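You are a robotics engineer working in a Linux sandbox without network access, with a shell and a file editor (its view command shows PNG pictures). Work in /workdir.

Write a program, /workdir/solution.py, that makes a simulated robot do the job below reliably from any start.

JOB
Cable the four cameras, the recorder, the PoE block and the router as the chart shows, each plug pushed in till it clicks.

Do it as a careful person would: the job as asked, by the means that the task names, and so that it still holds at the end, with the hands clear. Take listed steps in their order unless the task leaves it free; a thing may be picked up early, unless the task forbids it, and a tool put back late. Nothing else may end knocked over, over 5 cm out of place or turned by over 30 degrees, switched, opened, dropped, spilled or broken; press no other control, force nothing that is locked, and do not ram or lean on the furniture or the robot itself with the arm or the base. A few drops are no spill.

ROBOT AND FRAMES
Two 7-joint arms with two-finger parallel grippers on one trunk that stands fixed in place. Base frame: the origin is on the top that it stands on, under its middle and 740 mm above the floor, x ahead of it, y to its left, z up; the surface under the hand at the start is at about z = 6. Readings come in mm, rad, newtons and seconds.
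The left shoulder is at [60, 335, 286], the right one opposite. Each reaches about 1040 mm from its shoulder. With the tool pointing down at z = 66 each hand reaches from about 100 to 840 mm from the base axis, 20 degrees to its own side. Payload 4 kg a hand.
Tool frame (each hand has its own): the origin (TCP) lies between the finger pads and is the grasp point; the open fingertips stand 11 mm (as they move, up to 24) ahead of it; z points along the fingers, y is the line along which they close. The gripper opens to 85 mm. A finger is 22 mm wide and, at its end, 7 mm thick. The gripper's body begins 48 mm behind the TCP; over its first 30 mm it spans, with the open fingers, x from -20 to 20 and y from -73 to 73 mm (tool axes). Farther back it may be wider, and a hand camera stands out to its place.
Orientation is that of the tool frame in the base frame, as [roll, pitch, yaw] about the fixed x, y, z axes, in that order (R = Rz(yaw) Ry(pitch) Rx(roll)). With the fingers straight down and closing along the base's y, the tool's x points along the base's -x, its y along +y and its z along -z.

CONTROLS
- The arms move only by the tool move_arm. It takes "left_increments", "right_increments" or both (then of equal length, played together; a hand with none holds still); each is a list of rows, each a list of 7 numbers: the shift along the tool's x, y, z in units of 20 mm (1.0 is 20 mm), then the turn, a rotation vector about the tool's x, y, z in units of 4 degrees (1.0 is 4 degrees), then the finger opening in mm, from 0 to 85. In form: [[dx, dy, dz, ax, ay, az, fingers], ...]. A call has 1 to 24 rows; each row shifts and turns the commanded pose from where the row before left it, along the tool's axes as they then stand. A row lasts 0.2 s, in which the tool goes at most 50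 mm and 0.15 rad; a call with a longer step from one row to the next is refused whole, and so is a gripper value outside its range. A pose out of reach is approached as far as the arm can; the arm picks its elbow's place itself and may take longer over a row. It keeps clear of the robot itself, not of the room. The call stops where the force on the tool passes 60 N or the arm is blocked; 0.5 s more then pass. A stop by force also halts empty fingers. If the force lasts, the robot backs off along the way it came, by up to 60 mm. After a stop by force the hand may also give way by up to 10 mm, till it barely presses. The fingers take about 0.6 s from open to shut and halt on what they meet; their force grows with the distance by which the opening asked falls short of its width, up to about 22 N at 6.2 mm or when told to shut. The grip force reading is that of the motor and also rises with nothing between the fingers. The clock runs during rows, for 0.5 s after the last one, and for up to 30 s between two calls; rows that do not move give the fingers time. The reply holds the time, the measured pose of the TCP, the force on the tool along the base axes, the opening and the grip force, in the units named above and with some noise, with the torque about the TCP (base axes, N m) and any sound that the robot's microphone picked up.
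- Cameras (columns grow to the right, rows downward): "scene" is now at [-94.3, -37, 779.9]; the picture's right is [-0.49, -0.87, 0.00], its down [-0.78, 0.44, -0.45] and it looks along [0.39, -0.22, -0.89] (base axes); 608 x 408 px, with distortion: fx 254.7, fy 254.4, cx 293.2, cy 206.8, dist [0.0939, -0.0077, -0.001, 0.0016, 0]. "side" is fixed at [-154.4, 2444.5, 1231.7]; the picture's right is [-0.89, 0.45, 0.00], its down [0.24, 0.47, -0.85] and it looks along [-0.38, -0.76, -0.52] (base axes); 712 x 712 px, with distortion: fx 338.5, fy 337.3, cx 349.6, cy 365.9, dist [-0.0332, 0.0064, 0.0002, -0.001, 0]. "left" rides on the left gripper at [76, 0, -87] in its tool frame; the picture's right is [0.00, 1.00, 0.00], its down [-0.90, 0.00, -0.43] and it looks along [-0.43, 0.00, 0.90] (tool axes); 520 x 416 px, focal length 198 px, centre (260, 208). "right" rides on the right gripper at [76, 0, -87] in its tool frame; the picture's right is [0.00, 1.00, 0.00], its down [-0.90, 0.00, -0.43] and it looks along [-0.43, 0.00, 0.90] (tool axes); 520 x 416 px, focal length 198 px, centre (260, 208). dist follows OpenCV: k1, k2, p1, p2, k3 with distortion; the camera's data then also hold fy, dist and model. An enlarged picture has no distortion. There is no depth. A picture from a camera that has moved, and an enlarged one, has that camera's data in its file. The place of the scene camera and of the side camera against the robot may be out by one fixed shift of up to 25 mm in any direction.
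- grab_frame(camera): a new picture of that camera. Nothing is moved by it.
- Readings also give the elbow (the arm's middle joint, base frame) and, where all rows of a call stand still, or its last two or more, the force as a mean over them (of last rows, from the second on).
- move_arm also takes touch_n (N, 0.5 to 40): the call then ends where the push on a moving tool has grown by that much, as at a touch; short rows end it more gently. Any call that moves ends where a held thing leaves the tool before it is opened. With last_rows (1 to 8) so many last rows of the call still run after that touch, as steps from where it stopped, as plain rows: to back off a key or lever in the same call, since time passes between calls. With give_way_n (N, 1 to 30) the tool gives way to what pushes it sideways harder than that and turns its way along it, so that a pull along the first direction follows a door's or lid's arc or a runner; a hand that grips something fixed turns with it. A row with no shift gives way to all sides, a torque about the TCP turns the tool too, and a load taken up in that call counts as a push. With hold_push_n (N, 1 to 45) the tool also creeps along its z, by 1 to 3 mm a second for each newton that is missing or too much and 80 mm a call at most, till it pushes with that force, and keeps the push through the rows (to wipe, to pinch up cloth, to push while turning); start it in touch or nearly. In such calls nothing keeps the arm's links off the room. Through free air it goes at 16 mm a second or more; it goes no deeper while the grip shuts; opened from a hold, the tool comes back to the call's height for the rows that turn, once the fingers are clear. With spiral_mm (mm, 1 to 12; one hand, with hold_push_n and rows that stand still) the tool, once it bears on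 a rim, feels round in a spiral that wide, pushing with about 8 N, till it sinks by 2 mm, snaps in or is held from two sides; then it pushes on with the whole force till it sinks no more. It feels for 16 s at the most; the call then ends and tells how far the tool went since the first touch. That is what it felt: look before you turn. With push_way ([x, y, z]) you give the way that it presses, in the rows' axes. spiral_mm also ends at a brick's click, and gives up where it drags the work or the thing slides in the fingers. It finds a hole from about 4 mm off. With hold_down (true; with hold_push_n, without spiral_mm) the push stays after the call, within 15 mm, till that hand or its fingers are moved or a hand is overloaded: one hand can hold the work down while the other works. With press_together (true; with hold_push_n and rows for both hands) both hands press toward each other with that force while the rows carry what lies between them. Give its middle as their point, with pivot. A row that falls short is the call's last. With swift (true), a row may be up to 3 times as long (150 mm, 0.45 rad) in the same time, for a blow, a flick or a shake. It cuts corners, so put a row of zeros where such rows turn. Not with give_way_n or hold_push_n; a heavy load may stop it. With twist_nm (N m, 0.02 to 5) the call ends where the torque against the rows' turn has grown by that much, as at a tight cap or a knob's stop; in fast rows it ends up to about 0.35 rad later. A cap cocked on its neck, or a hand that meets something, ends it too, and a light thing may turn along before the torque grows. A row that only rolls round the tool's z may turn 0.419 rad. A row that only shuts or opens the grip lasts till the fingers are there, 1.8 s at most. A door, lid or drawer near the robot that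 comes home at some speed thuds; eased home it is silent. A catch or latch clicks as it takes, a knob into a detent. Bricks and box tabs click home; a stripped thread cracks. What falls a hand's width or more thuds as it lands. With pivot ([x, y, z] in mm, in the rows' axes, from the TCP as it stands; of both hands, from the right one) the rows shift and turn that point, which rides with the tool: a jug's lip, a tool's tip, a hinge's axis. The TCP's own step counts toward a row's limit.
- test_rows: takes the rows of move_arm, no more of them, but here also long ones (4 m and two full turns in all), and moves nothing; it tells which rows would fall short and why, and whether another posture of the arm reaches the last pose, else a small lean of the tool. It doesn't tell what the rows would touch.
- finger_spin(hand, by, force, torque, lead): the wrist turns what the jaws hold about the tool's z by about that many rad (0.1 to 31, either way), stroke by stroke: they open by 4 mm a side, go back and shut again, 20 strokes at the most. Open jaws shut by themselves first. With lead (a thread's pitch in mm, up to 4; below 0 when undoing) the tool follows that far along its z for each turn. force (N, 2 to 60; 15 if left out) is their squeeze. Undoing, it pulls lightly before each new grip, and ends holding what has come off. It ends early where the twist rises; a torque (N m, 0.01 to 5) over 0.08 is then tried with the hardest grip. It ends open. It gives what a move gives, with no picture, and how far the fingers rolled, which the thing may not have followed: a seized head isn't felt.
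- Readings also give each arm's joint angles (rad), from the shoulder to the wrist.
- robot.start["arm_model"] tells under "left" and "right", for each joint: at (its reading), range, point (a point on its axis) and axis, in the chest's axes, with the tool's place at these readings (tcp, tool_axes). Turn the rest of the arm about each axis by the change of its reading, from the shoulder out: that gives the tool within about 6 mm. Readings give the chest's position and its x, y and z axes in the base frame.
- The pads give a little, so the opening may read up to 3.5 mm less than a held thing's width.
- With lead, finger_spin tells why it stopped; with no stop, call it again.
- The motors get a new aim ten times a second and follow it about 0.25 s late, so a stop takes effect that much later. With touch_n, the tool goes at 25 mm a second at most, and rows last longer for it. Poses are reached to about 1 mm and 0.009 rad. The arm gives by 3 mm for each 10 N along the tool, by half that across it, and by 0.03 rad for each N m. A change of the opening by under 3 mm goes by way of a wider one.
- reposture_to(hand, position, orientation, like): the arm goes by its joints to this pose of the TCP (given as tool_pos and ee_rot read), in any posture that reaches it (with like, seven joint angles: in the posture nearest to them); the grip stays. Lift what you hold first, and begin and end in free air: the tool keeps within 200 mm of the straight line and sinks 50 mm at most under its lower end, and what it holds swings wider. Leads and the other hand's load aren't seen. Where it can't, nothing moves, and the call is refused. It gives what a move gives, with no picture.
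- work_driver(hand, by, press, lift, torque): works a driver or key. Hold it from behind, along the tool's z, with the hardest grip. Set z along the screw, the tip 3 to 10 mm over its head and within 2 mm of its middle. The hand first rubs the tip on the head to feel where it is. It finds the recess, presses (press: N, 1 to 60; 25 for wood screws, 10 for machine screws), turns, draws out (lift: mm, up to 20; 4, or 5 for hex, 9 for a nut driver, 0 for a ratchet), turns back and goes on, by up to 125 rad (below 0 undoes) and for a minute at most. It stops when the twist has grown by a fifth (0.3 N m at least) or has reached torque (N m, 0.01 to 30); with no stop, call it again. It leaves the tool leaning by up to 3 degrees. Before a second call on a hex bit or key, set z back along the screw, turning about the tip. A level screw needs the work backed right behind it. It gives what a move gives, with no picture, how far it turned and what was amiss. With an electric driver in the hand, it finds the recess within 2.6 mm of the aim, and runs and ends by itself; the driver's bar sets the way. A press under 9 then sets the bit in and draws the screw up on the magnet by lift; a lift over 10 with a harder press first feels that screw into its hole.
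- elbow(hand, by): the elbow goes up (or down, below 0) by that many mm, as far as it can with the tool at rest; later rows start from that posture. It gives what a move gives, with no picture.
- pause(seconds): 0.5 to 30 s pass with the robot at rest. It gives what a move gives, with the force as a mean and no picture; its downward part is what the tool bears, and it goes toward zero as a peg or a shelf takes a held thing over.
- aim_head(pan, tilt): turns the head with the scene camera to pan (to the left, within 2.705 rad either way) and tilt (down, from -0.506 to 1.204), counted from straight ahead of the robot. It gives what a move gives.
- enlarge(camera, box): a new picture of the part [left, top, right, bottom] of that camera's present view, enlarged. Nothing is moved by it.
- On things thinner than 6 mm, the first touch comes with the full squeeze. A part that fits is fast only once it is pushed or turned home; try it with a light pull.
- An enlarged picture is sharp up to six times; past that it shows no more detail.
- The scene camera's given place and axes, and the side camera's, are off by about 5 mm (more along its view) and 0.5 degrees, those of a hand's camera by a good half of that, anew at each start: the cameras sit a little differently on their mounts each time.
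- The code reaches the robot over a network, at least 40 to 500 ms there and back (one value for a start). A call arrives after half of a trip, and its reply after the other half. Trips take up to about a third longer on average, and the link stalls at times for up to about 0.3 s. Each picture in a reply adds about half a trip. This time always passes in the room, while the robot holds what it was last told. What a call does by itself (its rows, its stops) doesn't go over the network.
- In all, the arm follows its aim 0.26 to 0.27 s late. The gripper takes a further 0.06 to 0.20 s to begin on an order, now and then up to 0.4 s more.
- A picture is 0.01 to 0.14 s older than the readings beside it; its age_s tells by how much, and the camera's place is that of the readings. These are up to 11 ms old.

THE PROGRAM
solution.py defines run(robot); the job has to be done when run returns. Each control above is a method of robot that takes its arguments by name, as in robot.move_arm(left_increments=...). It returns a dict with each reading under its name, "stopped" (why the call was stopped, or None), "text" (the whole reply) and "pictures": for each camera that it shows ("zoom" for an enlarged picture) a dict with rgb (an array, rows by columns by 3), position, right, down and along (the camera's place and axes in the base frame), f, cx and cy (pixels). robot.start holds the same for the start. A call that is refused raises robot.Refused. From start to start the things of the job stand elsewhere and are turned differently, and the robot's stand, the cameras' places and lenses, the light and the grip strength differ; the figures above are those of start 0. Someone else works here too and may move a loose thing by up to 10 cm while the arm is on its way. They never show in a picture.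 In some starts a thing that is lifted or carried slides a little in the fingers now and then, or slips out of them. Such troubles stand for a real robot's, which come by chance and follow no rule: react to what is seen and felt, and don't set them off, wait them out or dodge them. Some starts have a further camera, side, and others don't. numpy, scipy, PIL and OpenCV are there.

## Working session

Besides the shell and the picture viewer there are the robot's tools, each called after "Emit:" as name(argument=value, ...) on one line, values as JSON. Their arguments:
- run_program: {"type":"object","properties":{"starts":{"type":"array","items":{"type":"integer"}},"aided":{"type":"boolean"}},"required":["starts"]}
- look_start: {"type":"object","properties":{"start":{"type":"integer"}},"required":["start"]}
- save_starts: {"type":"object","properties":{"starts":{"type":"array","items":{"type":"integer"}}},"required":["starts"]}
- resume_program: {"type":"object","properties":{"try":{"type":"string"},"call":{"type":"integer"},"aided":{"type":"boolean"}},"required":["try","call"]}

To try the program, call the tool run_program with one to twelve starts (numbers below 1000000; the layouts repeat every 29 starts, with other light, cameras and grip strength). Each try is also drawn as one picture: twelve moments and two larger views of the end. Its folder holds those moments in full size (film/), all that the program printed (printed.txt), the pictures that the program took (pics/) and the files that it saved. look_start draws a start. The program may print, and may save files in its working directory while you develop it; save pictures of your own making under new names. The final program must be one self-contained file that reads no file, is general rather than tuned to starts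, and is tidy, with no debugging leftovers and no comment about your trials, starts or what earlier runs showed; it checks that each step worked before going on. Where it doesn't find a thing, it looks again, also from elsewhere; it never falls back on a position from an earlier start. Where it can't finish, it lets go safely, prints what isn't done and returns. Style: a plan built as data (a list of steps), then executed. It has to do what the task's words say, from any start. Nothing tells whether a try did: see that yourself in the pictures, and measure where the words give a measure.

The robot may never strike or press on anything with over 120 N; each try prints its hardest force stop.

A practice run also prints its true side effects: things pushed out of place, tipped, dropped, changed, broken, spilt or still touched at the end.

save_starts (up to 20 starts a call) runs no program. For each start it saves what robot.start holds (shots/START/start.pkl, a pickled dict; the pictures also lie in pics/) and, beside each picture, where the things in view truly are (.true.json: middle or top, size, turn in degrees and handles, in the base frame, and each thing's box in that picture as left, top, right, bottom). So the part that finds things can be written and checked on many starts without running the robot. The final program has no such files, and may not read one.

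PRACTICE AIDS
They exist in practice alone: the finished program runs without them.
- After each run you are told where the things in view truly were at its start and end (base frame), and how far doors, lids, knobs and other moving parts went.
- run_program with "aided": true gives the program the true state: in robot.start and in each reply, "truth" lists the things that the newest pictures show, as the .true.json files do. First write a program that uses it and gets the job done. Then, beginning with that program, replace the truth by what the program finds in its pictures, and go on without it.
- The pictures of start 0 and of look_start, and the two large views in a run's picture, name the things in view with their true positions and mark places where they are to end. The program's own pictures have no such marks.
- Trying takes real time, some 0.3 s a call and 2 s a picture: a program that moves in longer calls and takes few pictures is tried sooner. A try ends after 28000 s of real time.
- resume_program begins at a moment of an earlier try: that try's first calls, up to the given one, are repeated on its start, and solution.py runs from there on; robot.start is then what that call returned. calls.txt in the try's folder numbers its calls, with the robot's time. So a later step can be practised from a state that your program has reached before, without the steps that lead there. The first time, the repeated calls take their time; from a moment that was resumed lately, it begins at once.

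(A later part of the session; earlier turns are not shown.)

```bash
cd /workdir && sed -n 381,730p src/g_job.py
```

```text
        """The port that one end is in already, if any."""
        return next((self.cell.port(port) for port in self.ports if port in self.cell.seated), None)

    def side(self, port):
        """On which side of the plug for that port the other one lies: 1 for its left."""
        return -1 if port == self.ports[0] else 1

    def is_due(self, port):
        """A loose socket gets its plug last, for it couldn't hold the lead in place."""
        return port not in SOCKETS or self.anchor is not None

    # ------------------------------------------------------------ finding it

    def is_anchored_at(self, point):
        ports = [self.cell.port(port) for port in self.ports if port in self.cell.seated - SOCKETS]
        return any((np.abs(port.inverse()(point)[:2]) < (45, 9)).all() for port in ports)

    def loose_plugs(self, scene):
        """(score, pose) for the plugs that still lack their ports."""
        return [(score, plug) for score, plug in scene.plugs(self.colour)
                if score > 0.5 or not self.is_anchored_at(plug(BOOT * X))][:len(self.open_ports)]

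    def look_for(self):
        """The scene about the lead's ports, the scene that shows the lead best, and its loose plugs in that."""
        centres, sights = [self.home, self.last_seen, *sorted(TILES, key=lambda y: abs(y - self.last_seen))], []
        while centres:
            y = centres.pop(0)
            if any(abs(y - scene.y) < 90 for _, scene, _ in sights):
                continue
            scene = self.cell.survey(y)
            plugs = self.loose_plugs(scene)
            note('plugs', self.colour, [(round(float(score), 2), self.cell.row.inverse() * plug) for score, plug in plugs])  #dev
            ys = [self.cell.row.inverse()(plug.p)[1] for score, plug in plugs if score > PLAIN]
            area = scene.lead(self.colour).sum()
            sights.append(((area > 600, len(ys), area), scene, plugs))
            if ys and area > 600:
                self.last_seen = np.mean(ys)
                if len(ys) == len(self.open_ports) and abs(self.last_seen - y) < 160 or abs(self.last_seen - y) < 90:
                    break
                centres = [self.last_seen]
        return sights[0][1], *max(sights, key=lambda sight: sight[0])[1:]

    def port_for(self, scene, plug, others):
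        if self.anchor is not None:
            return self.open_ports[0]
        left = plug.inverse()(others[0].p)[1] < others[0].inverse()(plug.p)[1] if others else scene.is_left(self.colour, plug)
        return self.ports[not left]

    # ------------------------------------------------------------ choosing what to do

    def swing(self, plug, port):
        """How far the plug is to turn on its way, so that the lead ends without a loop."""
        heading = wrapped(plug.heading - self.cell.row.heading)
        if self.anchor is None:
            return -heading
        bent = 90 if plug.p[1] > self.anchor.p[1] else 270
        return (0 if port == self.ports[0] else 360) - (bent + wrapped(heading - bent))

    def other_plug(self, port):
        """Where the other plug comes to lie, seen from the one for that port, when the lead is lowered by that."""
        return Pose((-13, 110 * self.side(port), 0))

    def landing(self, scene, port):
        """A cost, and the spot before a port at which the lead can be lowered with its other plug lying free."""
        room, spots = scene.room(but=self.colour), []
        for back, aside in itertools.product((10, 40, 70), (-25, 0, 25, 50)):
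            spot = self.cell.port(port).ahead(-TIP - 10 - back, aside * self.side(port)).at_height(45)
            clear = scene.plan.value(room, (spot * self.other_plug(port))(PLUG_LINE)).min()
            spots.append((max(0, 26 - clear) / 9 + (back + abs(aside)) / 80, spot))
        return min(spots, key=lambda entry: entry[0])

    def trip(self, plug, way, arms, leans):
        """How the plug can be picked up and taken along the way, or None."""
        hands = sorted(itertools.product(arms, leans), key=lambda hand: 20 * arms.index(hand[0]) + abs(hand[1]))
        for rank, (arm, lean) in itertools.product((0, 1), hands):
            lookout = lookouts(plug, lean)[rank]
            if arm.can([lookout, poised(plug, lean), *(pose * plug_hold(lean) for pose in (lying(plug), *way))]):
                return Trip(arm, lean, lookout, way)
        return None

    def way_to(self, plug, port, landing):
        """The plug's way from the bench to a stop before its port, and then into that."""
        inside = self.cell.port(port).ahead(SEATED - TIP)
        stop = self.cell.row * STANDBY if port in SOCKETS else inside.ahead(-SEATED - 10)
        way = [*lifted(plug, landing), stop] if self.anchor is None else swung(plug, stop, self.swing(plug, port))
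        return [*way, inside]

    def trip_to(self, plug, port, landing):
        way = self.way_to(plug, port, landing)
        if port in SOCKETS:
            return self.trip(plug, way, [self.cell.right], [JOIN_LEAN])
        return self.trip(plug, way, self.cell.arms_for((plug.p[1] + way[-1].p[1]) / 2), PORT_LEANS)

    def picks(self, home, scene, plugs):
        """The ways to get hold of the lead, each with a cost."""
        for score, plug in plugs:
            port = self.port_for(scene, plug, [other for sure, other in plugs if other is not plug and sure > PLAIN])
            doubt, trip = 3 * (score < PLAIN), None
            cost, landing = self.landing(home, port) if self.anchor is None else (0, None)
            if self.is_due(port):
                trip = self.trip_to(plug, port, landing)
            grip = trip and boot_grip(scene, plug, self.colour, trip.lean)
            if grip:
                yield Pick(doubt + cost + grip.cost + abs(trip.lean) / 20 * (port in PORTS), plug, port, True, trip)
            elif grip := boot_grip(scene, plug, self.colour, 0):
                yield Pick(doubt + 4 + grip.cost, plug, port, True, trip)
            yield Pick(doubt + 7.5, plug, port, False, None)
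        for end in scene.cable_ends(self.colour):
            if self.anchor is None or np.linalg.norm(end.p - self.anchor.p) > 50:
                yield Pick(12, end, self.port_for(scene, end, []), False, None)

    def choose(self, picks):
        """The cheapest pick, shunning what was tried in vain."""
        def cost(pick):
            return pick.cost + 4 * sum(np.linalg.norm(pick.plug.p - old.plug.p) < 15 and pick.by_boot == old.by_boot
                                       for old in self.tried)

        pick = min(picks, key=cost, default=None)
        if pick is None:
            raise Trouble(f'the {self.colour} lead was not found')
        note('pick', cost(pick), pick.port, self.cell.row.inverse() * pick.plug, pick.by_boot, pick.trip and (pick.trip.arm.name, pick.trip.lean))  #dev
        self.tried.append(pick)
        return pick

    # ------------------------------------------------------------ doing it

    def look_down(self, plug, trip):
        """The scene close around a plug."""
        arm = trip.arm
        arm.other.park()
        arm.travel(arm.pose.at_height(max(arm.pose.p[2], 150)), trip.lookout.at_height(150), trip.lookout, opening=28,
                   then=[poised(plug, trip.lean), *(pose * plug_hold(trip.lean) for pose in (lying(plug), *trip.way))])
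        middle = plug([-20, 0, 0])
        view = arm.look(middle, 210)
        keep(view, 'above_' + self.colour, guess=(plug.p, plug.R))  #dev
        return Scene(view, self.cell.row, middle[:2] - 85, middle[:2] + 85, 0.5)

    def inspect(self, scene, plug, trip):
        """Looks at a plug from behind as well; gives its pose, and whether its latch is up."""
        near = [pose for _, pose in scene.plugs(self.colour) if np.linalg.norm(pose.p - plug.p) < 25
                and abs(wrapped(pose.heading - plug.heading)) < 30]
        if not near:
            raise Trouble(f'the {self.colour} plug is no longer where it was seen')
        trip.arm.move(poised(near[0], trip.lean), rest=1)
        views = [scene.view, trip.arm.look(near[0].p, 90)]
        keep(views[1], 'behind_' + self.colour, guess=(near[0].p, near[0].R))  #dev
        pattern = plug_pattern(self.colour, 1.2)
        plug, score = pattern.fit(views, near[0].moved(z=3), (5, 4, 6, 15, 15, 8), (1.5, 0.7))
        plug, share = pattern.refine(views, plug, plug, (5, 5, 5, 10, 10, 10))
        latch = with_latch(Pattern(), 1.2).scores(views, plug, np.zeros((1, 6)), 0.7)[0]
        note('inspect', self.colour, self.cell.row.inverse() * plug, score, share, latch)  #dev
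        return plug, latch > 0.25

    def advance(self):
        """Takes a loose plug into its port, or else to a place from which that can be done."""
        note('ADVANCE', self.colour, self.open_ports, 'call', getattr(self.cell, 'n', 0))  #dev
        home, wide, plugs = self.look_for()
        _, plug, port, by_boot, direct = self.choose(self.picks(home, wide, plugs))
        trip = direct or self.trip(plug, [], self.cell.arms_for(plug.p[1]), RELAY_LEANS)
        if trip is None:
            raise Trouble(f'no hand reaches the {self.colour} plug')
        scene = self.look_down(plug, trip)
        if by_boot:
            plug, by_boot = self.inspect(scene, plug, trip)
        grip = by_boot and direct and boot_grip(scene, plug, self.colour, trip.lean)
        note('grip', grip and grip[1:])  #dev
        if not grip:
            kinds = (boot_grip, cable_grip) if by_boot else (cable_grip,)
            self.relay(wide, plug, port, (kind(scene, plug, self.colour, lean) for kind in kinds for lean in RELAY_LEANS))
            return
        self.fetch(trip, plug, grip, port)
        if port in SOCKETS:
            self.cell.sockets[port].join(trip.arm, self.colour, home)
        else:
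            plug_in(self.cell, trip.arm, self.colour, port)
        note('SEATED', self.colour, port)  #dev

    def fetch(self, trip, plug, grip, port):
        """Picks a plug up and brings it to the stop before its port."""
        arm = trip.arm
        take(arm, lying(plug), grip)
        carry(arm, [lying(plug).moved(z=25)])
        see_held(arm, self.colour)
        if port in SOCKETS and lean_of(arm.load) < JOIN_LEAN - 6:
            raise Trouble(f'the {self.colour} plug has turned in the fingers')
        note('way', self.cell.row.inverse() * trip.way[-3])  #dev
        carry(arm, trip.way[:-1])
        self.last_seen = self.home

    def relay(self, scene, plug, port, grips):
        """Moves a plug to a clear place, from which the lead can be taken to its ports."""
        start = lying(plug)
        hands = ((arm, grip) for grip in grips if grip for arm in self.cell.arms_for(start.p[1]))
        hands = list(itertools.islice(((arm, grip) for arm, grip in hands if arm.can([start * grip.hold])), 4))
        spots = self.clear_spots(scene, plug, port) if hands else []
        if self.anchor is not None:
            spots = itertools.chain((spot for spot in spots if self.trip_to(spot, port, None)), spots)
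        for spot, (arm, grip) in ((spot, hand) for spot in spots for hand in hands):
            over = spot.moved(z=20)
            way = lifted(start, over) if self.anchor is None else swung(start, over, wrapped(spot.heading - start.heading))
            route = [pose * grip.hold for pose in (start.moved(z=45), start, *way, spot)]
            if arm.can(route):
                break
        else:
            raise Trouble(f'the {self.colour} plug cannot be laid elsewhere')
        note('RELAY', arm.name, grip.opening, grip.width, lean_of(grip.hold.inverse()), 'to', self.cell.row.inverse() * spot)  #dev
        arm.other.park()
        arm.travel(arm.pose.at_height(max(arm.pose.p[2], 110)), route[0].at_height(110), route[0], then=route[1:])
        take(arm, start, grip)
        self.last_seen = self.cell.row.inverse()(spot.p)[1]
        carry(arm, way)
        put_down(arm, 5.5)
        let_go(arm)

    def clear_spots(self, scene, plug, port):
        """Poses at which the plug would lie free, the best for its way to the port first."""
        room, goal, anchor = scene.room(but=self.colour), self.cell.port(port).ahead(-75), self.anchor
        points = scene.plan.points[::12, ::12].reshape(-1, 3)
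        points = points[np.abs(self.cell.row.inverse()(points)[:, 0] + 120) < 75]
        if anchor is not None:
            points = points[np.abs(np.linalg.norm(points - anchor([-60, 0, 0]), axis=1) - 125) < 75]
        line = PLUG_LINE if anchor is not None else np.vstack([PLUG_LINE, self.other_plug(port)(PLUG_LINE)])
        spots, chosen = [], []
        for part in (1, 0.7, 0.4):
            facing = Pose.at((0, 0, 0), plug.heading + np.clip(self.swing(plug, port) * part, -130, 130))
            clear = scene.plan.value(room, points[:, None] + facing(line)).min(1)
            worth = np.minimum(clear, 28) - np.linalg.norm(points - goal.p, axis=1) / 12 + 4 * part
            spots += [(value, facing.moved(*point)) for value, point in zip(worth, points)]
        for _, spot in sorted(spots, key=lambda entry: -entry[0]):
            if len(chosen) < 24 and all(np.linalg.norm(spot.p - other.p) + abs(wrapped(spot.heading - other.heading)) > 45
                                        for other in chosen):
                chosen.append(spot)
        return chosen


# ---------------------------------------------------------------- the plan

Step = namedtuple('Step', 'action arguments')

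# A loose lead in the row's frame: its left and right boot (None if hidden), its points, and how much of others lies on it.
Lie = namedtuple('Lie', 'boots points under')


def loop_of(colour):
    """Roughly where a lead lies once both its plugs are in."""
    left, right = (place_of(port)[1] for port in CHART[colour])
    around = np.linspace(0, np.pi, 60)
    depth = np.sqrt(180 ** 2 - (0.6 * (left - right)) ** 2)
    return np.column_stack([-depth * np.sqrt(np.abs(np.sin(around))), right + (left - right) * np.cos(around / 2) ** 2])


def hindrance(lies, colour, earlier):
    """How hard a lead is to deal with when the earlier ones are plugged in and the rest still lie loose."""
    later = set(CHART) - earlier - {colour}
    cost = 100 * (colour == 'red' and 'orange' in later)   # camera C's socket may lie on camera B's cable
    if colour not in lies:
        return cost + len(later)
    loose = [lies[other] for other in later if other in lies]
    clutter = np.vstack([[(FAR, FAR)], *map(loop_of, earlier), *(lie.points for lie in loose)])
    left, right = (1 if boot is None else np.clip((26 - np.linalg.norm(clutter - boot, axis=1).min()) / 16, 0, 1)
                   for boot in lies[colour].boots)
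    cost += 5 * min(left, right) + min(sum(lies[colour].under[other] for other in later) / 8, 5)
    if CHART[colour][0] in SOCKETS:
        before_sockets = any(((lie.points[:, 0] > -55) & (np.abs(lie.points[:, 1] - 86) < 35)).any() for lie in loose)
        cost += 3 * right + 4 * before_sockets + 1.5 * ('white' in later)
    return cost


class Job:
    def __init__(self, robot):
        self.cell = Cell(robot)
        self.leads = {colour: Lead(self.cell, colour) for colour in CHART}

    def see_leads(self):
        """How each lead lies, from the view that shows it best."""
        lies, ranks, to_row = {}, {}, self.cell.row.inverse()
        for y in TILES:
            scene = self.cell.survey(y)
            for colour, lead in self.leads.items():
                plugs = [plug for score, plug in scene.plugs(colour)[:2] if score > PLAIN]
                boots = {lead.port_for(scene, plug, [other for other in plugs if other is not plug]): to_row(plug(BOOT * X))[:2]
                         for plug in plugs}
                middle = np.mean([boot[1] for boot in boots.values()] or y)
                if (len(boots), -abs(middle - y)) > ranks.get(colour, (0, 0)):
                    ranks[colour], lead.last_seen = (len(boots), -abs(middle - y)), middle
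                    lies[colour] = Lie([boots.get(port) for port in lead.ports],
                                       to_row(scene.plan.points[scene.lead(colour)])[::7, :2], scene.lying_on(colour))
        return lies

    def make_plan(self):
        """The steps: the leads in the order that hinders least, a look over the work, and what is left."""
        lies = self.see_leads()
        costs = {(colour, earlier): hindrance(lies, colour, earlier) for colour in CHART for count in range(len(CHART))
                 for earlier in map(frozenset, itertools.combinations(set(CHART) - {colour}, count))}
        order = min(itertools.permutations(CHART),
                    key=lambda order: sum(costs[colour, frozenset(order[:i])] for i, colour in enumerate(order)))
        note('PLAN', [(colour, round(float(costs[colour, frozenset(order[:i])]), 1)) for i, colour in enumerate(order)])  #dev
        connecting = [Step(self.connect, (colour,)) for colour in order]
        checking = [Step(self.check, (y,)) for y in TILES]
        return [Step(self.untangle, ('camera C',)), *connecting, *connecting, *checking, *connecting, *connecting]

    def untangle(self, name):
        socket = self.cell.sockets[name]
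        for _ in range(5):
            with self.cell.attempt():
                self.cell.right.park()
                socket.untangle()
                if not socket.caught:
                    return

    def connect(self, colour):
        for _ in range(6):
            if self.leads[colour].open_ports:
                with self.cell.attempt():
                    self.leads[colour].advance()

    def check(self, y):
        """Takes back each port about that y which is empty while a plug of its lead lies loose."""
        with self.cell.attempt():
            scene = self.cell.survey(y)
            for colour, ports in CHART.items():
                empty = {port for port in ports if port in PORTS and scene.is_empty(self.cell.port(port), colour)}
                if empty & self.cell.seated: note('EMPTY', colour, empty)  #dev
                if empty & self.cell.seated and any(score > 0.5 for score, _ in scene.plugs(colour)):
                    self.cell.seated -= empty


CAP = 1900  #dev
def run(robot):
    job = Job(robot)
    try:
        job.cell.learn()
        for step in job.make_plan():
            step.action(*step.arguments)
    except Trouble as trouble:
        print(trouble)
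    for arm in (job.cell.left, job.cell.right):
        job.cell.free(arm)
        with suppress(Trouble):
            arm.park()
    missing = [f'{colour} to {port}' for colour, lead in job.leads.items() for port in lead.open_ports]
    note('END', missing)  #dev
    print('not done: ' + ', '.join(missing) if missing else 'all plugs are in')
```

```bash
cd /workdir && cat src/b_pattern.py src/c_things.py
```

```text
def grid(x, y):
    """Level points, 1 mm apart, over the two ranges."""
    return np.stack(np.meshgrid(np.arange(*x), np.arange(*y), [0]), -1).reshape(-1, 3)


BRIGHT = np.array([1.0, 1.0, 1.0]) / 3
YELLOW = np.array([0.5, 0.5, -1.0])
BLUE = np.array([-1.0, 0.0, 1.0])


class Pattern:
    """The edges of a thing, each with the change of colour that one expects when crossing it inwards."""

    def __init__(self):
        self.points, self.inward, self.facing, self.cues = (np.zeros((0, 3)) for _ in range(4))

    def edge(self, start, end, inward, facing, cue, spacing):
        n = max(2, round(np.linalg.norm(np.subtract(end, start)) / spacing))
        points = start + np.outer((np.arange(n) + 0.5) / n, np.subtract(end, start))
        self.points = np.vstack([self.points, points])
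        self.inward = np.vstack([self.inward, np.tile(inward, (n, 1))])
        self.facing = np.vstack([self.facing, np.tile(facing, (n, 1))])
        self.cues = np.vstack([self.cues, np.tile(cue, (n, 1))])
        return self

    def panel(self, x, y, z, cue, spacing, sides='+-lr'):
        """A rectangle on top (z is a number) or in front (x is a number); the other two are ranges.

        Its sides are l and r along y, and + and - along the other range.
        """
        on_top = np.ndim(z) == 0
        way, facing, span = (X, Z, x) if on_top else (Z, -X, z)
        level = Z * z if on_top else X * x
        for side, value, inward in (('-', span[0], way), ('+', span[1], -way)):
            if side in sides:
                self.edge(level + way * value + Y * y[0], level + way * value + Y * y[1], inward, facing, cue, spacing)
        for side, value, inward in (('r', y[0], Y), ('l', y[1], -Y)):
            if side in sides:
                self.edge(level + Y * value + way * span[0], level + Y * value + way * span[1], inward, facing, cue, spacing)
        return self

    def scores(self, views, pose, changes, gap):
        """How well the views agree, from -1 to 1, with the pose changed by each (x, y, z, roll, dip, heading)."""
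        middle = self.points.mean(0)
        turns = pose.R @ Rotation.from_rotvec(np.radians(changes[:, 3:])).as_matrix()
        middles = pose(middle + changes[:, :3])[:, None]
        total = np.zeros(len(changes))
        for view in views:
            sight = pose.inverse()(view.camera.p) - self.points
            seen = (sight * self.facing).sum(1) > 0.1 * np.linalg.norm(sight, axis=1)
            if not seen.any():
                continue
            pixel = np.linalg.norm(sight, axis=1).mean() / view.f
            image = view.logs(max(0.6, 0.5 * gap / pixel))
            inner, outer = (middles + (self.points - middle + side * gap * self.inward)[seen] @ turns.transpose(0, 2, 1)
                            for side in (1, -1))
            step = ((view.sample(image, inner) - view.sample(image, outer)) * self.cues[seen]).sum(-1)
            total += (step / (np.abs(step) + 0.2) * view.shows(inner)).mean(1)
        return total / len(views)

    def changed(self, pose, change):
        middle = self.points.mean(0)
        swing = Rotation.from_rotvec(np.radians(change[3:])).as_matrix()
        return pose * Pose(middle + change[:3] - swing @ middle, swing)

    def fit(self, views, pose, ranges, gaps, samples=320):
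        """The best pose within the ranges around the given one, and its score; each gap is a finer search."""
        random = np.random.default_rng(0)
        ranges = np.array(ranges, float)
        size = self.points.var(0)
        per_mm = np.append(np.ones(3), np.degrees(1 / np.sqrt(size.sum() - size + 1)))
        changes = random.uniform(-ranges, ranges, (samples * 5, 6))
        for gap in gaps:
            for spread in (0.8, 0.5, 0.3, 0.15):
                best = changes[np.argsort(-self.scores(views, pose, changes, gap))[:samples // 16]]
                noise = random.normal(0, np.minimum(ranges / 2, gap * per_mm) * spread, (samples, 6))
                noise[::16] = 0
                changes = np.clip(np.repeat(best, 16, 0) + noise, -ranges, ranges)
        scores = self.scores(views, pose, changes, gaps[-1])
        best = changes[np.argsort(-scores)[:12]]
        alike = (np.abs(best - best[0]) < gaps[-1] * per_mm).all(1)
        return self.changed(pose, best[alike].mean(0)), scores.max()

    def edges_seen(self, view, pose, reach):
        """For the points whose edge shows within reach: their indices, pixels, and the edge's normal in mm a pixel."""
        steps = np.linspace(-reach, reach, 25)
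        lines = pose(self.points[:, None] + steps[:, None] * self.inward[:, None])
        colours = np.exp(view.sample(view.logs(0.7), lines))
        slopes = np.gradient((colours / colours.mean(1, keepdims=True) * self.cues[:, None]).sum(-1), axis=1)
        weights = np.maximum(slopes - 0.6 * slopes.max(1, keepdims=True), 0) + 1e-9
        offsets = weights @ steps / weights.sum(1)
        sight = pose.inverse()(view.camera.p) - self.points
        good = np.flatnonzero((np.maximum(slopes, 0).sum(1) > 0.12) & (slopes.sum(1) > 0.06) & view.shows(lines[:, 12])
                              & (weights @ steps ** 2 / weights.sum(1) - offsets ** 2 < (reach / 3) ** 2)
                              & ((sight * self.facing).sum(1) > 0.1 * np.linalg.norm(sight, axis=1)))
        points = (self.points + offsets[:, None] * self.inward)[good]
        pixels = view.project(pose(points))
        along = view.project(pose(points + np.cross(self.inward, self.facing)[good])) - pixels
        normals = along[:, ::-1] * [1, -1] / np.linalg.norm(along, axis=1, keepdims=True)
        return good, pixels, normals * np.linalg.norm(sight[good], axis=1, keepdims=True) / view.f

    def refine(self, views, pose, expected, doubts, reaches=(0.9, 0.5)):
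        """Lays the edges on those in the views, weighed against an expected pose with its six doubts.

        Gives the pose, and the share of the edges that agree with it.
        """
        middle = self.points.mean(0)

        def misses(change):
            moved = self.changed(pose, change)
            off = expected.inverse() * moved
            turned = np.degrees(Rotation.from_matrix(off.R).as_rotvec())
            edges = [((view.project(moved(self.points[good])) - pixels) * normals).sum(1) / 0.2
                     for view, (good, pixels, normals) in zip(views, seen)]
            edges = np.concatenate(edges)
            return np.concatenate([np.append(off(middle) - middle, turned) / doubts, edges / (1 + edges ** 2) ** 0.25])

        for reach in reaches:
            seen = [self.edges_seen(view, pose, reach) for view in views]
            result = least_squares(misses, np.zeros(6))
            pose = self.changed(pose, result.x)
        return pose, (np.abs(result.fun[6:]) < 1).sum() / (len(self.points) * len(views))


# ---------------------------------------------------------------- the things on the bench
# The row of devices has its origin on the bench, under the recorder's port PoE 1.

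RECORDER_TOP = 41.2
RECORDER_MARKS = np.array([[3.5, y, RECORDER_TOP] for y in (0, -32, -64, -96, -160)])

ROW = (Pattern()
       .panel((0, 152), (-184, 24), RECORDER_TOP, -BRIGHT, 12)
       .panel((0, 92), (-317, -209), 34.0, BRIGHT, 10)
       .panel((0, 80), (-453, -341), 34.0, BLUE - BRIGHT, 10))

MARKS = Pattern()
for mark in RECORDER_MARKS:
    MARKS.panel((mark[0] - 2.1, mark[0] + 2.1), (mark[1] - 1.6, mark[1] + 1.6), RECORDER_TOP, BRIGHT, 1.0)

PORTS = {'camera A': (0, 204, 14.2), 'recorder PoE 1': (0, 0, 16.2), 'recorder PoE 2': (0, -32, 16.2),
         'recorder PoE 3': (0, -64, 16.2), 'recorder LAN': (0, -160, 16.2), 'router 1': (0, -232, 16.2),
         'router 2': (0, -264, 16.2), 'PoE block uplink': (0, -366, 16.2), 'PoE block 1': (0, -404, 16.2),
         'camera D': (0, -530, 14.2)}
OPENING = Pattern().panel(0, (-6.3, 6.3), (-4.1, 7.0), -BRIGHT, 1.0)

# What stands about the row and has to be kept clear of: a box's lowest and highest corner, and a radius around it.
FAR = 2000
OBSTACLES = np.array([
    (-FAR, -FAR, -FAR, FAR, -640, FAR, 0),    # side wall
    (340, -FAR, -FAR, FAR, FAR, FAR, 0),      # back wall
    (-FAR, -FAR, -FAR, FAR, FAR, 0, 0),       # bench
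    (195, -520, 0, FAR, 0, 360, 0),           # chart
    (183, 26, 74, FAR, 157, 124, 8),          # bullet cameras: bodies and feet
    (200, 18, 0, FAR, 165, 74, 0),
    (65, 204, 0, 65, 204, 15, 43),            # dome camera A: foot, ball and port
    (65, 204, 0, 65, 204, 59, 34),
    (0, 192, 0, 30, 216, 27, 0),
    (65, -530, 0, 65, -530, 15, 43),          # dome camera D
    (65, -530, 0, 65, -530, 59, 34),
    (0, -542, 0, 30, -518, 27, 0),
    (0, -455, 0, 152, 24, 42, 0),             # recorder, router and PoE block
    (20, 385, 0, FAR, FAR, 330, 0),           # the neighbouring job's chart
], float)


def room_at(points):
    """How far points in the row's frame are from the nearest obstacle."""
    points = np.asarray(points)[..., None, :]
    outside = np.maximum(np.maximum(OBSTACLES[:, :3] - points, points - OBSTACLES[:, 3:6]), 0)
    return (np.linalg.norm(outside, axis=-1) - OBSTACLES[:, 6]).min(-1)


def find_row(views):
    """The row's pose, roughly, from wide views."""
    places = np.array([(x, y, 0, 0, 0, 0) for x in range(250, 560, 6) for y in range(-250, 360, 6)], float)
    best = places[ROW.scores(views, Pose(), places, 8.0).argmax()]
    return ROW.fit(views, Pose(best[:3]), (10, 10, 0, 0, 0, 5), (5.0, 2.5))[0]


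def find_marks(view, row, slack):
    """The white marks over the recorder's ports that the view shows, and their pixels."""
    steps = np.arange(-slack, slack + 0.1, 1.1)
    changes = np.array([(x, y, z, 0, 0, 0) for x in steps for y in steps for z in 0.7 * steps[::3]])
    best = changes[np.argsort(-MARKS.scores([view], row, changes, 1.2))[:3]]
    pose, score = max((MARKS.fit([view], MARKS.changed(row, change), (2, 2, 2, 0, 0, 1.5), (1.0, 0.8), 96) for change in best),
                      key=lambda entry: entry[1])
    marks, pixels = [], []
    for mark in RECORDER_MARKS:
        centre = pose(mark)
        for _ in range(2):
            plan = Plan(centre[:2] - 3.2, centre[:2] + 3.25, centre[2], 0.1)
            light = view.sample(view.rgb, plan.points).mean(-1)
            dark, bright = np.percentile(light, [25, 90])
            weight = np.clip((light - dark) / (bright - dark + 1), 0.3, 0.7) - 0.3 + 1e-9
            centre = np.tensordot(weight, plan.points, 2) / weight.sum()
        if score > 0.6 and bright > 2 * dark and np.linalg.norm(centre - pose(mark)) < 1.2 and view.shows(plan.points).all():
            marks.append(mark)
            pixels.append(view.project(centre))
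    note('marks', pose, score, len(marks))  #dev
    return np.reshape(marks, (-1, 3)), np.reshape(pixels, (-1, 2))


def calibrate(views, row):
    """How the camera really sits on its mount, and the row's pose, from views of the recorder's marks."""
    def unpack(v):
        return Pose(v[:3], Rotation.from_rotvec(np.radians(v[3:6])).as_matrix()), Pose.at(v[6:9], v[9])

    def misses(v):
        correction, pose = unpack(v)
        rows = [v[:3] / (3, 3, 5), v[3:6] / 0.3, v[8:9] / 0.2]
        for view, (marks, pixels) in zip(views, sightings):
            view.camera = view.tool * CAMERA * correction
            rows.append((view.project(pose(marks)) - pixels).ravel() / 0.2)
        return np.concatenate(rows)

    values = [0] * 6 + [*row.p, row.heading]
    for slack in (22, 3.3):
        sightings = [find_marks(view, unpack(values)[1], slack) for view in views]
        values = least_squares(misses, values, loss='soft_l1').x
        miss = np.percentile(np.abs(misses(values)), 90) * 0.2
        note('calibration', values, miss)  #dev
    if miss > 1.2 or sum(len(marks) >= 3 for marks, _ in sightings) < len(views) - 1:
        raise Trouble("the recorder's marks weren't seen well")
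    return unpack(values)
```

```bash
cd /workdir && cat dev/tr.py dev/fake.py dev/t_reach.py dev/build.sh src/y_dev.py src/z_exp.py; head -40 runs/027_start*/log.txt | head -70
```

```text
import sys,re,glob,collections
# tr.py run pattern : lists troubles with the last pictures
run,pat=sys.argv[1],sys.argv[2]
cnt=collections.Counter()
for d in sorted(glob.glob(f'runs/{run}_start*'),key=lambda s:int(s.split('start')[1])):
    pics=[];last={}
    for l in open(d+'/log.txt'):
        l=l.replace('np.float64','').replace(' -0.0 0.0>','>')
        w=l.split()
        if len(w)<2: continue
        if w[1].startswith('#'): pics.append(w[1][1:]+w[2][0])
        if w[1]=='ADVANCE': last={'adv':' '.join(w[2:-2])}; pics=[]
        if w[1] in('touched','take','inspect','RELAY','grip','held'): last[w[1]]=' '.join(w[2:])
        if w[1]=='TROUBLE':
            cnt[re.sub('white|orange|red|black|pink|purple|left|right','X',' '.join(w[2:]))]+=1
            if re.search(pat,l):
                print(d.split('start')[1],w[0],last.get('adv','')[:28],'|',' '.join(pics[-3:]),'|',' '.join(f'{k}:{last[k][:48]}' for k in sys.argv[3:] if k in last))
if pat=='NONE':
    for k,v in cnt.most_common(): print(v,k)
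exec(open('/workdir/dev/off.py').read())
ROWS={k:(364 if k in(6,10,12,13,17,21) else 414, -48 if k in(6,16) else 3 if k in(1,4,5,17,20) else 103 if k in(11,13,15,21,24) else 154 if k in (9,19,23) else 53) for k in range(29)}
class Fake:
    class Refused(Exception): pass
    def __init__(s,k):
        s.start=dict(pickle.load(open(f'/workdir/shots/{k}/start.pkl','rb'))); s.r=dict(s.start); s.r['stopped']=None
        s.ch={h:Chain(s.start['arm_model'][h],np.array(s.start['chest position'])) for h in('left','right')}
        for h in s.ch: s.put(h,np.array(s.r[h+'_joint angles']))
        s.rep=0
    def put(s,h,q):
        t=s.ch[h].forward(q)[2]; s.r[h+'_joint angles']=q; s.r[h+'_tool_pos']=t.p; s.r[h+'_ee_rot']=Rotation.from_matrix(t.R).as_euler('xyz')
    def move_arm(s,**a):
        for h in s.ch:
            if h+'_increments' in a:
                q=s.r[h+'_joint angles']; t=s.ch[h].forward(q)[2]; route=[]
                for r in a[h+'_increments']:
                    t=t*Pose(np.array(r[:3])*20,Rotation.from_rotvec(np.radians(np.array(r[3:6])*4)).as_matrix()); route.append(t); s.r['time']+=.2
                for q,*_ in s.ch[h].follow(q,route): pass
                s.put(h,q)
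        return dict(s.r)
    def reposture_to(s,hand,position,orientation,like):
        s.r['time']+=3+3*np.abs(np.array(like)-s.r[hand+'_joint angles']).max(); s.rep+=1
        s.put(hand,np.array(like)); return dict(s.r)
class FCell:
    def __init__(s,k):
        s.robot=Fake(k); s.reply=dict(s.robot.r); s.row=Pose.at((*ROWS[k],0))
        s.left,s.right=Arm(s,'left'),Arm(s,'right'); s.left.other,s.right.other=s.right,s.left
    def call(s,c,**a):
        s.reply=getattr(s.robot,c)(**a); return s.reply
def why(a,states,other):
    worst={}
    for q,points,tool,miss in states:
        body=balls(points,tool); c=a.cell.row.inverse()(body[2:,:3])[:,None]
        g=np.linalg.norm(np.maximum(np.maximum(OBSTACLES[:,:3]-c,c-OBSTACLES[:,3:6]),0),axis=2)-body[2:,3:]-OBSTACLES[:,6]; H=len(HAND_BALLS)
        jl=200*np.minimum(q-a.chain.low,a.chain.high-q)-5
        d={'mast':gap_between(body[2:],MAST_BALLS)-10,'other':gap_between(body[2:],np.vstack([other,a.other.pedestal()]))-10,'own':gap_between(body[-H-4:],a.pedestal())-10,'miss':40-10*miss,'j%d'%(jl.argmin()+1):jl.min(),'link-ob%d'%g[:-H].min(0).argmin():g[:-H].min()-20,'hand-ob%d'%g[-H:].min(0).argmin():g[-H:].min()+10}
        for k,v in d.items(): worst[k]=min(worst.get(k,99),v)
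    return {k:round(v) for k,v in worst.items() if v<20}
exec(open('/workdir/dev/fake.py').read())
for p in('f_holds','g_job'): exec(compile(open(f'/workdir/src/{p}.py').read(),p,'exec'))
def note(*a): pass
sys.path.insert(0,'/workdir/dev'); from lay import things
import time
rows=pickle.load(open('/workdir/dev/rows.pkl','rb'))
def mk(k):
    r=Fake(k); r.start.update(r.r); j=Job(r); j.cell.row=Pose.at((*ROWS[k],0)); return j
def plugs_of(k,c):
    T=things(k); pl=[T.get(f'{w} {c} patch plug') for w in('first','second')]
    if None in pl:
        t=T.get(f'{c} patch lead')
        if not t: return None
        P=np.array(t['corners'])[:,:2]; P=P[np.argsort(-P[:,0])]; f=P[:2]; b=P[2:4] if len(P)==4 else P[-2:]
        if len(P)==8: f=P[[0,2]]; b=P[[4,6]]
        d=f.mean(0)-b.mean(0); h=np.degrees(np.arctan2(d[1],d[0])); ps=[Pose.at((*p,5),h).ahead(45) for p in f]
    else: ps=[Pose.at((*p['centre'][:2],5),wrapped(2*(pl[0]['yaw']+90))/2) for p in pl]
    return sorted(ps,key=lambda p:-p.p[1])
if __name__=='__main__':
  for k in map(int,sys.argv[1:]):
    j=mk(k); c=j.cell; out=[]; t=time.time()
    for col,lead in j.leads.items():
        ps=plugs_of(k,col)
        if not ps: continue
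        s=col[:3]+':'
        for plug,port in zip(ps,lead.ports):
            if not lead.is_due(port): s+=' -'; continue
            tr=lead.trip_to(plug,port,c.port(port).ahead(-TIP-20).at_height(45))
            if tr: s+=f' {tr.arm.name[0]}{tr.lean}'
            else:
                tr=lead.trip(plug,[],c.arms_for(plug.p[1]),RELAY_LEANS); s+=f' ({tr.arm.name[0]}{tr.lean})' if tr else ' XX'
        out.append(s)
    print(k,ROWS[k],' | '.join(out),round(time.time()-t),flush=True)
#!/bin/bash
# usage: build.sh [main parts...]
cd /workdir; cat src/a_base.py src/b_pattern.py src/c_things.py src/c_plugs.py src/c_sockets.py src/d_arm.py "$@" > solution.py; python3 -m py_compile solution.py

class Cell:
    def __init__(self, robot):
        self.robot, self.reply, self.row = robot, robot.start, None
        LOG[:]=[self]
        self.left, self.right = Arm(self,'left'), Arm(self,'right')
        self.left.other, self.right.other = self.right, self.left
    def call(self, control, **a):
        reply = getattr(self.robot, control)(**a)
        if control!='enlarge': self.reply = reply
        return reply


def run(robot):
    cell = Cell(robot)
    arm = cell.right
    cell.row = Pose.at((364, -48, 0))
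    cell.left.park()
    data = []
    def log(tag, q=None):
        note(tag, arm.joints, arm.reading('elbow'), 'pred', q, None if q is None else arm.chain.forward(q)[0][3])
    def go(*route, **k):
        q0, p0 = arm.joints, arm.pose
        q = list(arm.chain.follow(arm.joints, route or [arm.pose]))[-1][0]
        t = cell.reply['time']
        arm.move(*route, **k)
        data.append((q0, [(p.p, p.R) for p in route], k, cell.reply['time'] - t, arm.joints))
        log('  go %.1f' % (cell.reply['time'] - t), q)
    for like in ([-1.61, 0.18, -1.81, 1.95, 0.19, 1.24, 2.87], [-1.42, 0.36, -1.81, 1.95, 0.36, 1.3, 2.63], [-0.18, 0.16, 0.0, 1.78, 0.0, 1.21, 2.95],
                 [-1.42, 0.36, -1.81, 1.95, -2.78, -1.3, -0.51], [-0.45, 0.56, -1.02, 1.99, -2.54, -0.93, -0.98]):
        like = np.array(like)
        arm.swing_to(like)
        log('REPOSTURE', like)
        go(rest=1)
        go(rest=10)
        go(rest=20)
        go(arm.aim.moved(z=30))
        go(arm.aim.moved(z=-30))
    for p in ((350, -225, 70), (350, -225, 200), (350, -225, 320), (365, -310, 320), (365, -405, 320), (365, -405, 230), (365, -405, 144), (365, -405, 70)):
        go(hand_at(p, -2), mm=20, touch_n=9)
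    pickle.dump(data, open('elbow.pkl', 'wb'))
   0.0    travel left <350.0 480.0 380.0 | -100.0 -0.0 180.0> margin 39.99
  20.0 REPOSTURE [-1.52, 0.25, -1.79, 1.95, 0.26, 1.25, 2.78] [51.2, -430.0, 697.1] pred [-1.61, 0.18, -1.81, 1.95, 0.19, 1.24, 2.87] [44.1, -398.57, 700.74]
  20.9   go 0.9 [-1.52, 0.24, -1.79, 1.95, 0.26, 1.25, 2.78] [51.2, -430.0, 697.1] pred [-1.52, 0.25, -1.79, 1.95, 0.26, 1.25, 2.77] [51.92, -427.24, 695.18]
  23.5   go 2.6 [-1.52, 0.24, -1.79, 1.95, 0.26, 1.25, 2.78] [51.2, -430.0, 697.1] pred [-1.52, 0.25, -1.79, 1.95, 0.26, 1.25, 2.77] [51.88, -427.1, 695.22]
  28.1   go 4.6 [-1.52, 0.24, -1.79, 1.95, 0.26, 1.25, 2.78] [51.2, -430.0, 697.1] pred [-1.52, 0.25, -1.79, 1.95, 0.26, 1.25, 2.77] [51.88, -427.1, 695.22]
  29.0   go 0.9 [-1.54, 0.3, -1.89, 1.87, 0.29, 1.38, 2.72] [51.0, -448.3, 693.7] pred [-1.58, 0.26, -1.89, 1.87, 0.26, 1.36, 2.76] [45.64, -434.08, 693.34]
  29.8   go 0.8 [-1.43, 0.32, -1.8, 1.94, 0.33, 1.29, 2.66] [63.7, -460.6, 685.1] pred [-1.49, 0.28, -1.8, 1.95, 0.29, 1.27, 2.73] [56.21, -440.55, 691.85]
  30.8 REPOSTURE [-1.4, 0.38, -1.82, 1.95, 0.38, 1.31, 2.59] [71.2, -481.5, 680.8] pred [-1.42, 0.36, -1.81, 1.95, 0.36, 1.3, 2.63] [68.38, -472.71, 681.61]
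  31.7   go 0.9 [-1.4, 0.38, -1.81, 1.95, 0.38, 1.31, 2.6] [73.1, -481.5, 679.5] pred [-1.4, 0.38, -1.82, 1.95, 0.38, 1.31, 2.59] [72.16, -480.58, 678.58]
  34.3   go 2.6 [-1.4, 0.38, -1.81, 1.95, 0.38, 1.31, 2.6] [73.1, -481.5, 679.5] pred [-1.4, 0.39, -1.81, 1.95, 0.38, 1.31, 2.6] [73.27, -482.25, 677.9]
  39.0   go 4.7 [-1.4, 0.38, -1.81, 1.95, 0.38, 1.31, 2.6] [73.1, -481.5, 679.5] pred [-1.4, 0.38, -1.81, 1.95, 0.38, 1.31, 2.6] [73.33, -481.6, 678.15]
  40.0   go 1.0 [-1.43, 0.39, -1.88, 1.87, 0.37, 1.41, 2.6] [68.7, -486.2, 676.6] pred [-1.45, 0.38, -1.89, 1.87, 0.37, 1.41, 2.61] [64.86, -480.65, 678.72]
  40.9   go 0.9 [-1.4, 0.39, -1.82, 1.95, 0.38, 1.32, 2.6] [72.6, -486.4, 676.5] pred [-1.4, 0.39, -1.82, 1.95, 0.39, 1.31, 2.59] [73.37, -482.76, 677.7]
  46.3 REPOSTURE [-0.23, 0.16, -0.05, 1.78, 0.01, 1.21, 2.95] [124.4, -349.4, 697.2] pred [-0.18, 0.16, 0.0, 1.78, 0.0, 1.21, 2.95] [125.06, -347.14, 701.06]
  47.1   go 0.8 [-0.23, 0.16, -0.05, 1.78, 0.01, 1.21, 2.95] [124.4, -349.4, 697.2] pred [-0.23, 0.16, -0.05, 1.78, 0.01, 1.21, 2.95] [124.5, -350.46, 701.0]
  49.8   go 2.7 [-0.23, 0.16, -0.05, 1.78, 0.01, 1.21, 2.95] [124.4, -349.4, 697.2] pred [-0.23, 0.16, -0.05, 1.78, 0.01, 1.21, 2.95] [124.54, -350.46, 700.99]
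  54.4   go 4.6 [-0.23, 0.16, -0.05, 1.78, 0.01, 1.21, 2.95] [124.4, -349.4, 697.2] pred [-0.23, 0.16, -0.05, 1.78, 0.01, 1.21, 2.95] [124.58, -350.47, 700.98]
  55.3   go 0.9 [-0.23, 0.14, -0.05, 1.71, 0.0, 1.3, 2.96] [115.5, -350.8, 703.9] pred [-0.23, 0.14, -0.05, 1.71, 0.0, 1.3, 2.95] [115.18, -348.27, 702.44]
  56.1   go 0.8 [-0.23, 0.16, -0.06, 1.78, 0.01, 1.21, 2.95] [125.6, -350.8, 698.2] pred [-0.23, 0.16, -0.05, 1.78, 0.01, 1.21, 2.95] [124.66, -350.6, 700.97]
  67.7 REPOSTURE [-1.4, 0.37, -1.81, 1.95, -2.77, -1.31, -0.53] [72.8, -478.6, 680.7] pred [-1.42, 0.36, -1.81, 1.95, -2.78, -1.3, -0.51] [68.38, -472.71, 681.61]
  68.6   go 0.9 [-1.4, 0.37, -1.81, 1.95, -2.76, -1.31, -0.53] [72.8, -478.6, 680.7] pred [-1.4, 0.37, -1.81, 1.95, -2.76, -1.31, -0.53] [72.11, -478.11, 679.52]
  71.2   go 2.6 [-1.4, 0.38, -1.81, 1.95, -2.76, -1.31, -0.53] [72.8, -478.6, 680.7] pred [-1.4, 0.37, -1.81, 1.95, -2.76, -1.31, -0.53] [72.12, -478.05, 679.54]
  75.8   go 4.6 [-1.4, 0.38, -1.81, 1.95, -2.76, -1.31, -0.53] [72.8, -478.6, 680.7] pred [-1.4, 0.37, -1.81, 1.95, -2.76, -1.31, -0.53] [72.13, -478.2, 679.49]
  76.7   go 0.9 [-1.45, 0.38, -1.89, 1.87, -2.78, -1.4, -0.53] [67.6, -480.1, 680.5] pred [-1.45, 0.37, -1.88, 1.87, -2.78, -1.41, -0.52] [64.91, -478.51, 679.54]
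  77.5   go 0.8 [-1.4, 0.38, -1.82, 1.96, -2.76, -1.31, -0.54] [71.0, -480.2, 681.7] pred [-1.4, 0.38, -1.81, 1.95, -2.76, -1.31, -0.53] [72.19, -478.51, 679.37]
  80.8 REPOSTURE [-0.45, 0.56, -1.01, 1.99, -2.55, -0.92, -0.96] [252.8, -433.6, 643.2] pred [-0.45, 0.56, -1.02, 1.99, -2.54, -0.93, -0.98] [253.58, -432.63, 644.97]
  81.6   go 0.8 [-0.45, 0.55, -1.01, 1.99, -2.55, -0.92, -0.96] [251.5, -432.9, 646.2] pred [-0.45, 0.55, -1.01, 1.99, -2.55, -0.92, -0.96] [251.83, -431.92, 646.11]
  84.3   go 2.7 [-0.45, 0.55, -1.01, 1.99, -2.55, -0.92, -0.96] [250.9, -430.7, 647.5] pred [-0.45, 0.55, -1.01, 1.99, -2.55, -0.92, -0.96] [251.21, -431.7, 646.5]
  88.9   go 4.6 [-0.45, 0.55, -1.01, 1.99, -2.55, -0.92, -0.96] [250.9, -430.7, 647.5] pred [-0.45, 0.55, -1.01, 1.99, -2.55, -0.92, -0.96] [251.28, -431.7, 646.47]
  89.8   go 0.9 [-0.49, 0.51, -1.06, 1.95, -2.61, -1.0, -0.91] [232.1, -431.2, 654.8] pred [-0.5, 0.51, -1.07, 1.94, -2.61, -1.0, -0.91] [231.83, -432.98, 655.78]
  90.6   go 0.8 [-0.44, 0.55, -1.0, 1.99, -2.56, -0.93, -0.96] [253.4, -430.8, 646.9] pred [-0.45, 0.55, -1.01, 1.99, -2.55, -0.92, -0.96] [251.54, -431.07, 646.5]
  95.3   go 4.7 [-0.24, 0.61, -0.82, 2.25, -2.34, -0.61, -1.23] [285.2, -397.2, 633.4] pred [-0.26, 0.6, -0.83, 2.26, -2.32, -0.61, -1.22] [285.55, -397.15, 634.55]
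 101.1   go 5.8 [-0.6, 0.37, -1.21, 2.06, -2.72, -0.99, -0.86] [173.4, -422.3, 681.7] pred [-0.61, 0.36, -1.21, 2.06, -2.73, -0.99, -0.85] [172.89, -420.05, 681.0]
 106.6   go 5.5 [-0.93, 0.29, -1.58, 1.78, -2.85, -1.37, -0.74] [120.2, -428.8, 691.3] pred [-0.93, 0.19, -1.46, 1.78, -2.95, -1.34, -0.61] [95.46, -395.45, 699.97]
 110.8   go 4.2 [-1.21, 0.39, -1.68, 1.79, -2.75, -1.41, -0.59] [102.2, -476.9, 675.5] pred [-1.21, 0.39, -1.68, 1.79, -2.75, -1.41, -0.58] [102.85, -476.57, 677.93]
 115.2   go 4.4 [-1.43, 0.51, -1.74, 1.78, -2.64, -1.48, -0.42] [74.7, -529.9, 656.1] pred [-1.42, 0.51, -1.73, 1.77, -2.64, -1.48, -0.42] [77.4, -529.01, 656.16]
 119.4   go 4.2 [-1.31, 0.57, -1.56, 1.98, -2.53, -1.22, -0.52] [104.6, -547.4, 645.9] pred [-1.32, 0.57, -1.57, 1.98, -2.53, -1.23, -0.52] [105.01, -548.51, 642.55]
 123.5   go 4.1 [-1.14, 0.66, -1.34, 2.14, -2.35, -1.0, -0.68] [156.1, -564.0, 624.8] pred [-1.15, 0.66, -1.34, 2.14, -2.35, -0.99, -0.67] [153.38, -565.33, 621.81]
 127.1   go 3.6 [-1.0, 0.77, -1.12, 2.24, -2.1, -0.82, -0.87] [207.2, -578.3, 592.5] pred [-1.0, 0.77, -1.11, 2.24, -2.11, -0.81, -0.86] [209.5, -577.32, 591.52]
```

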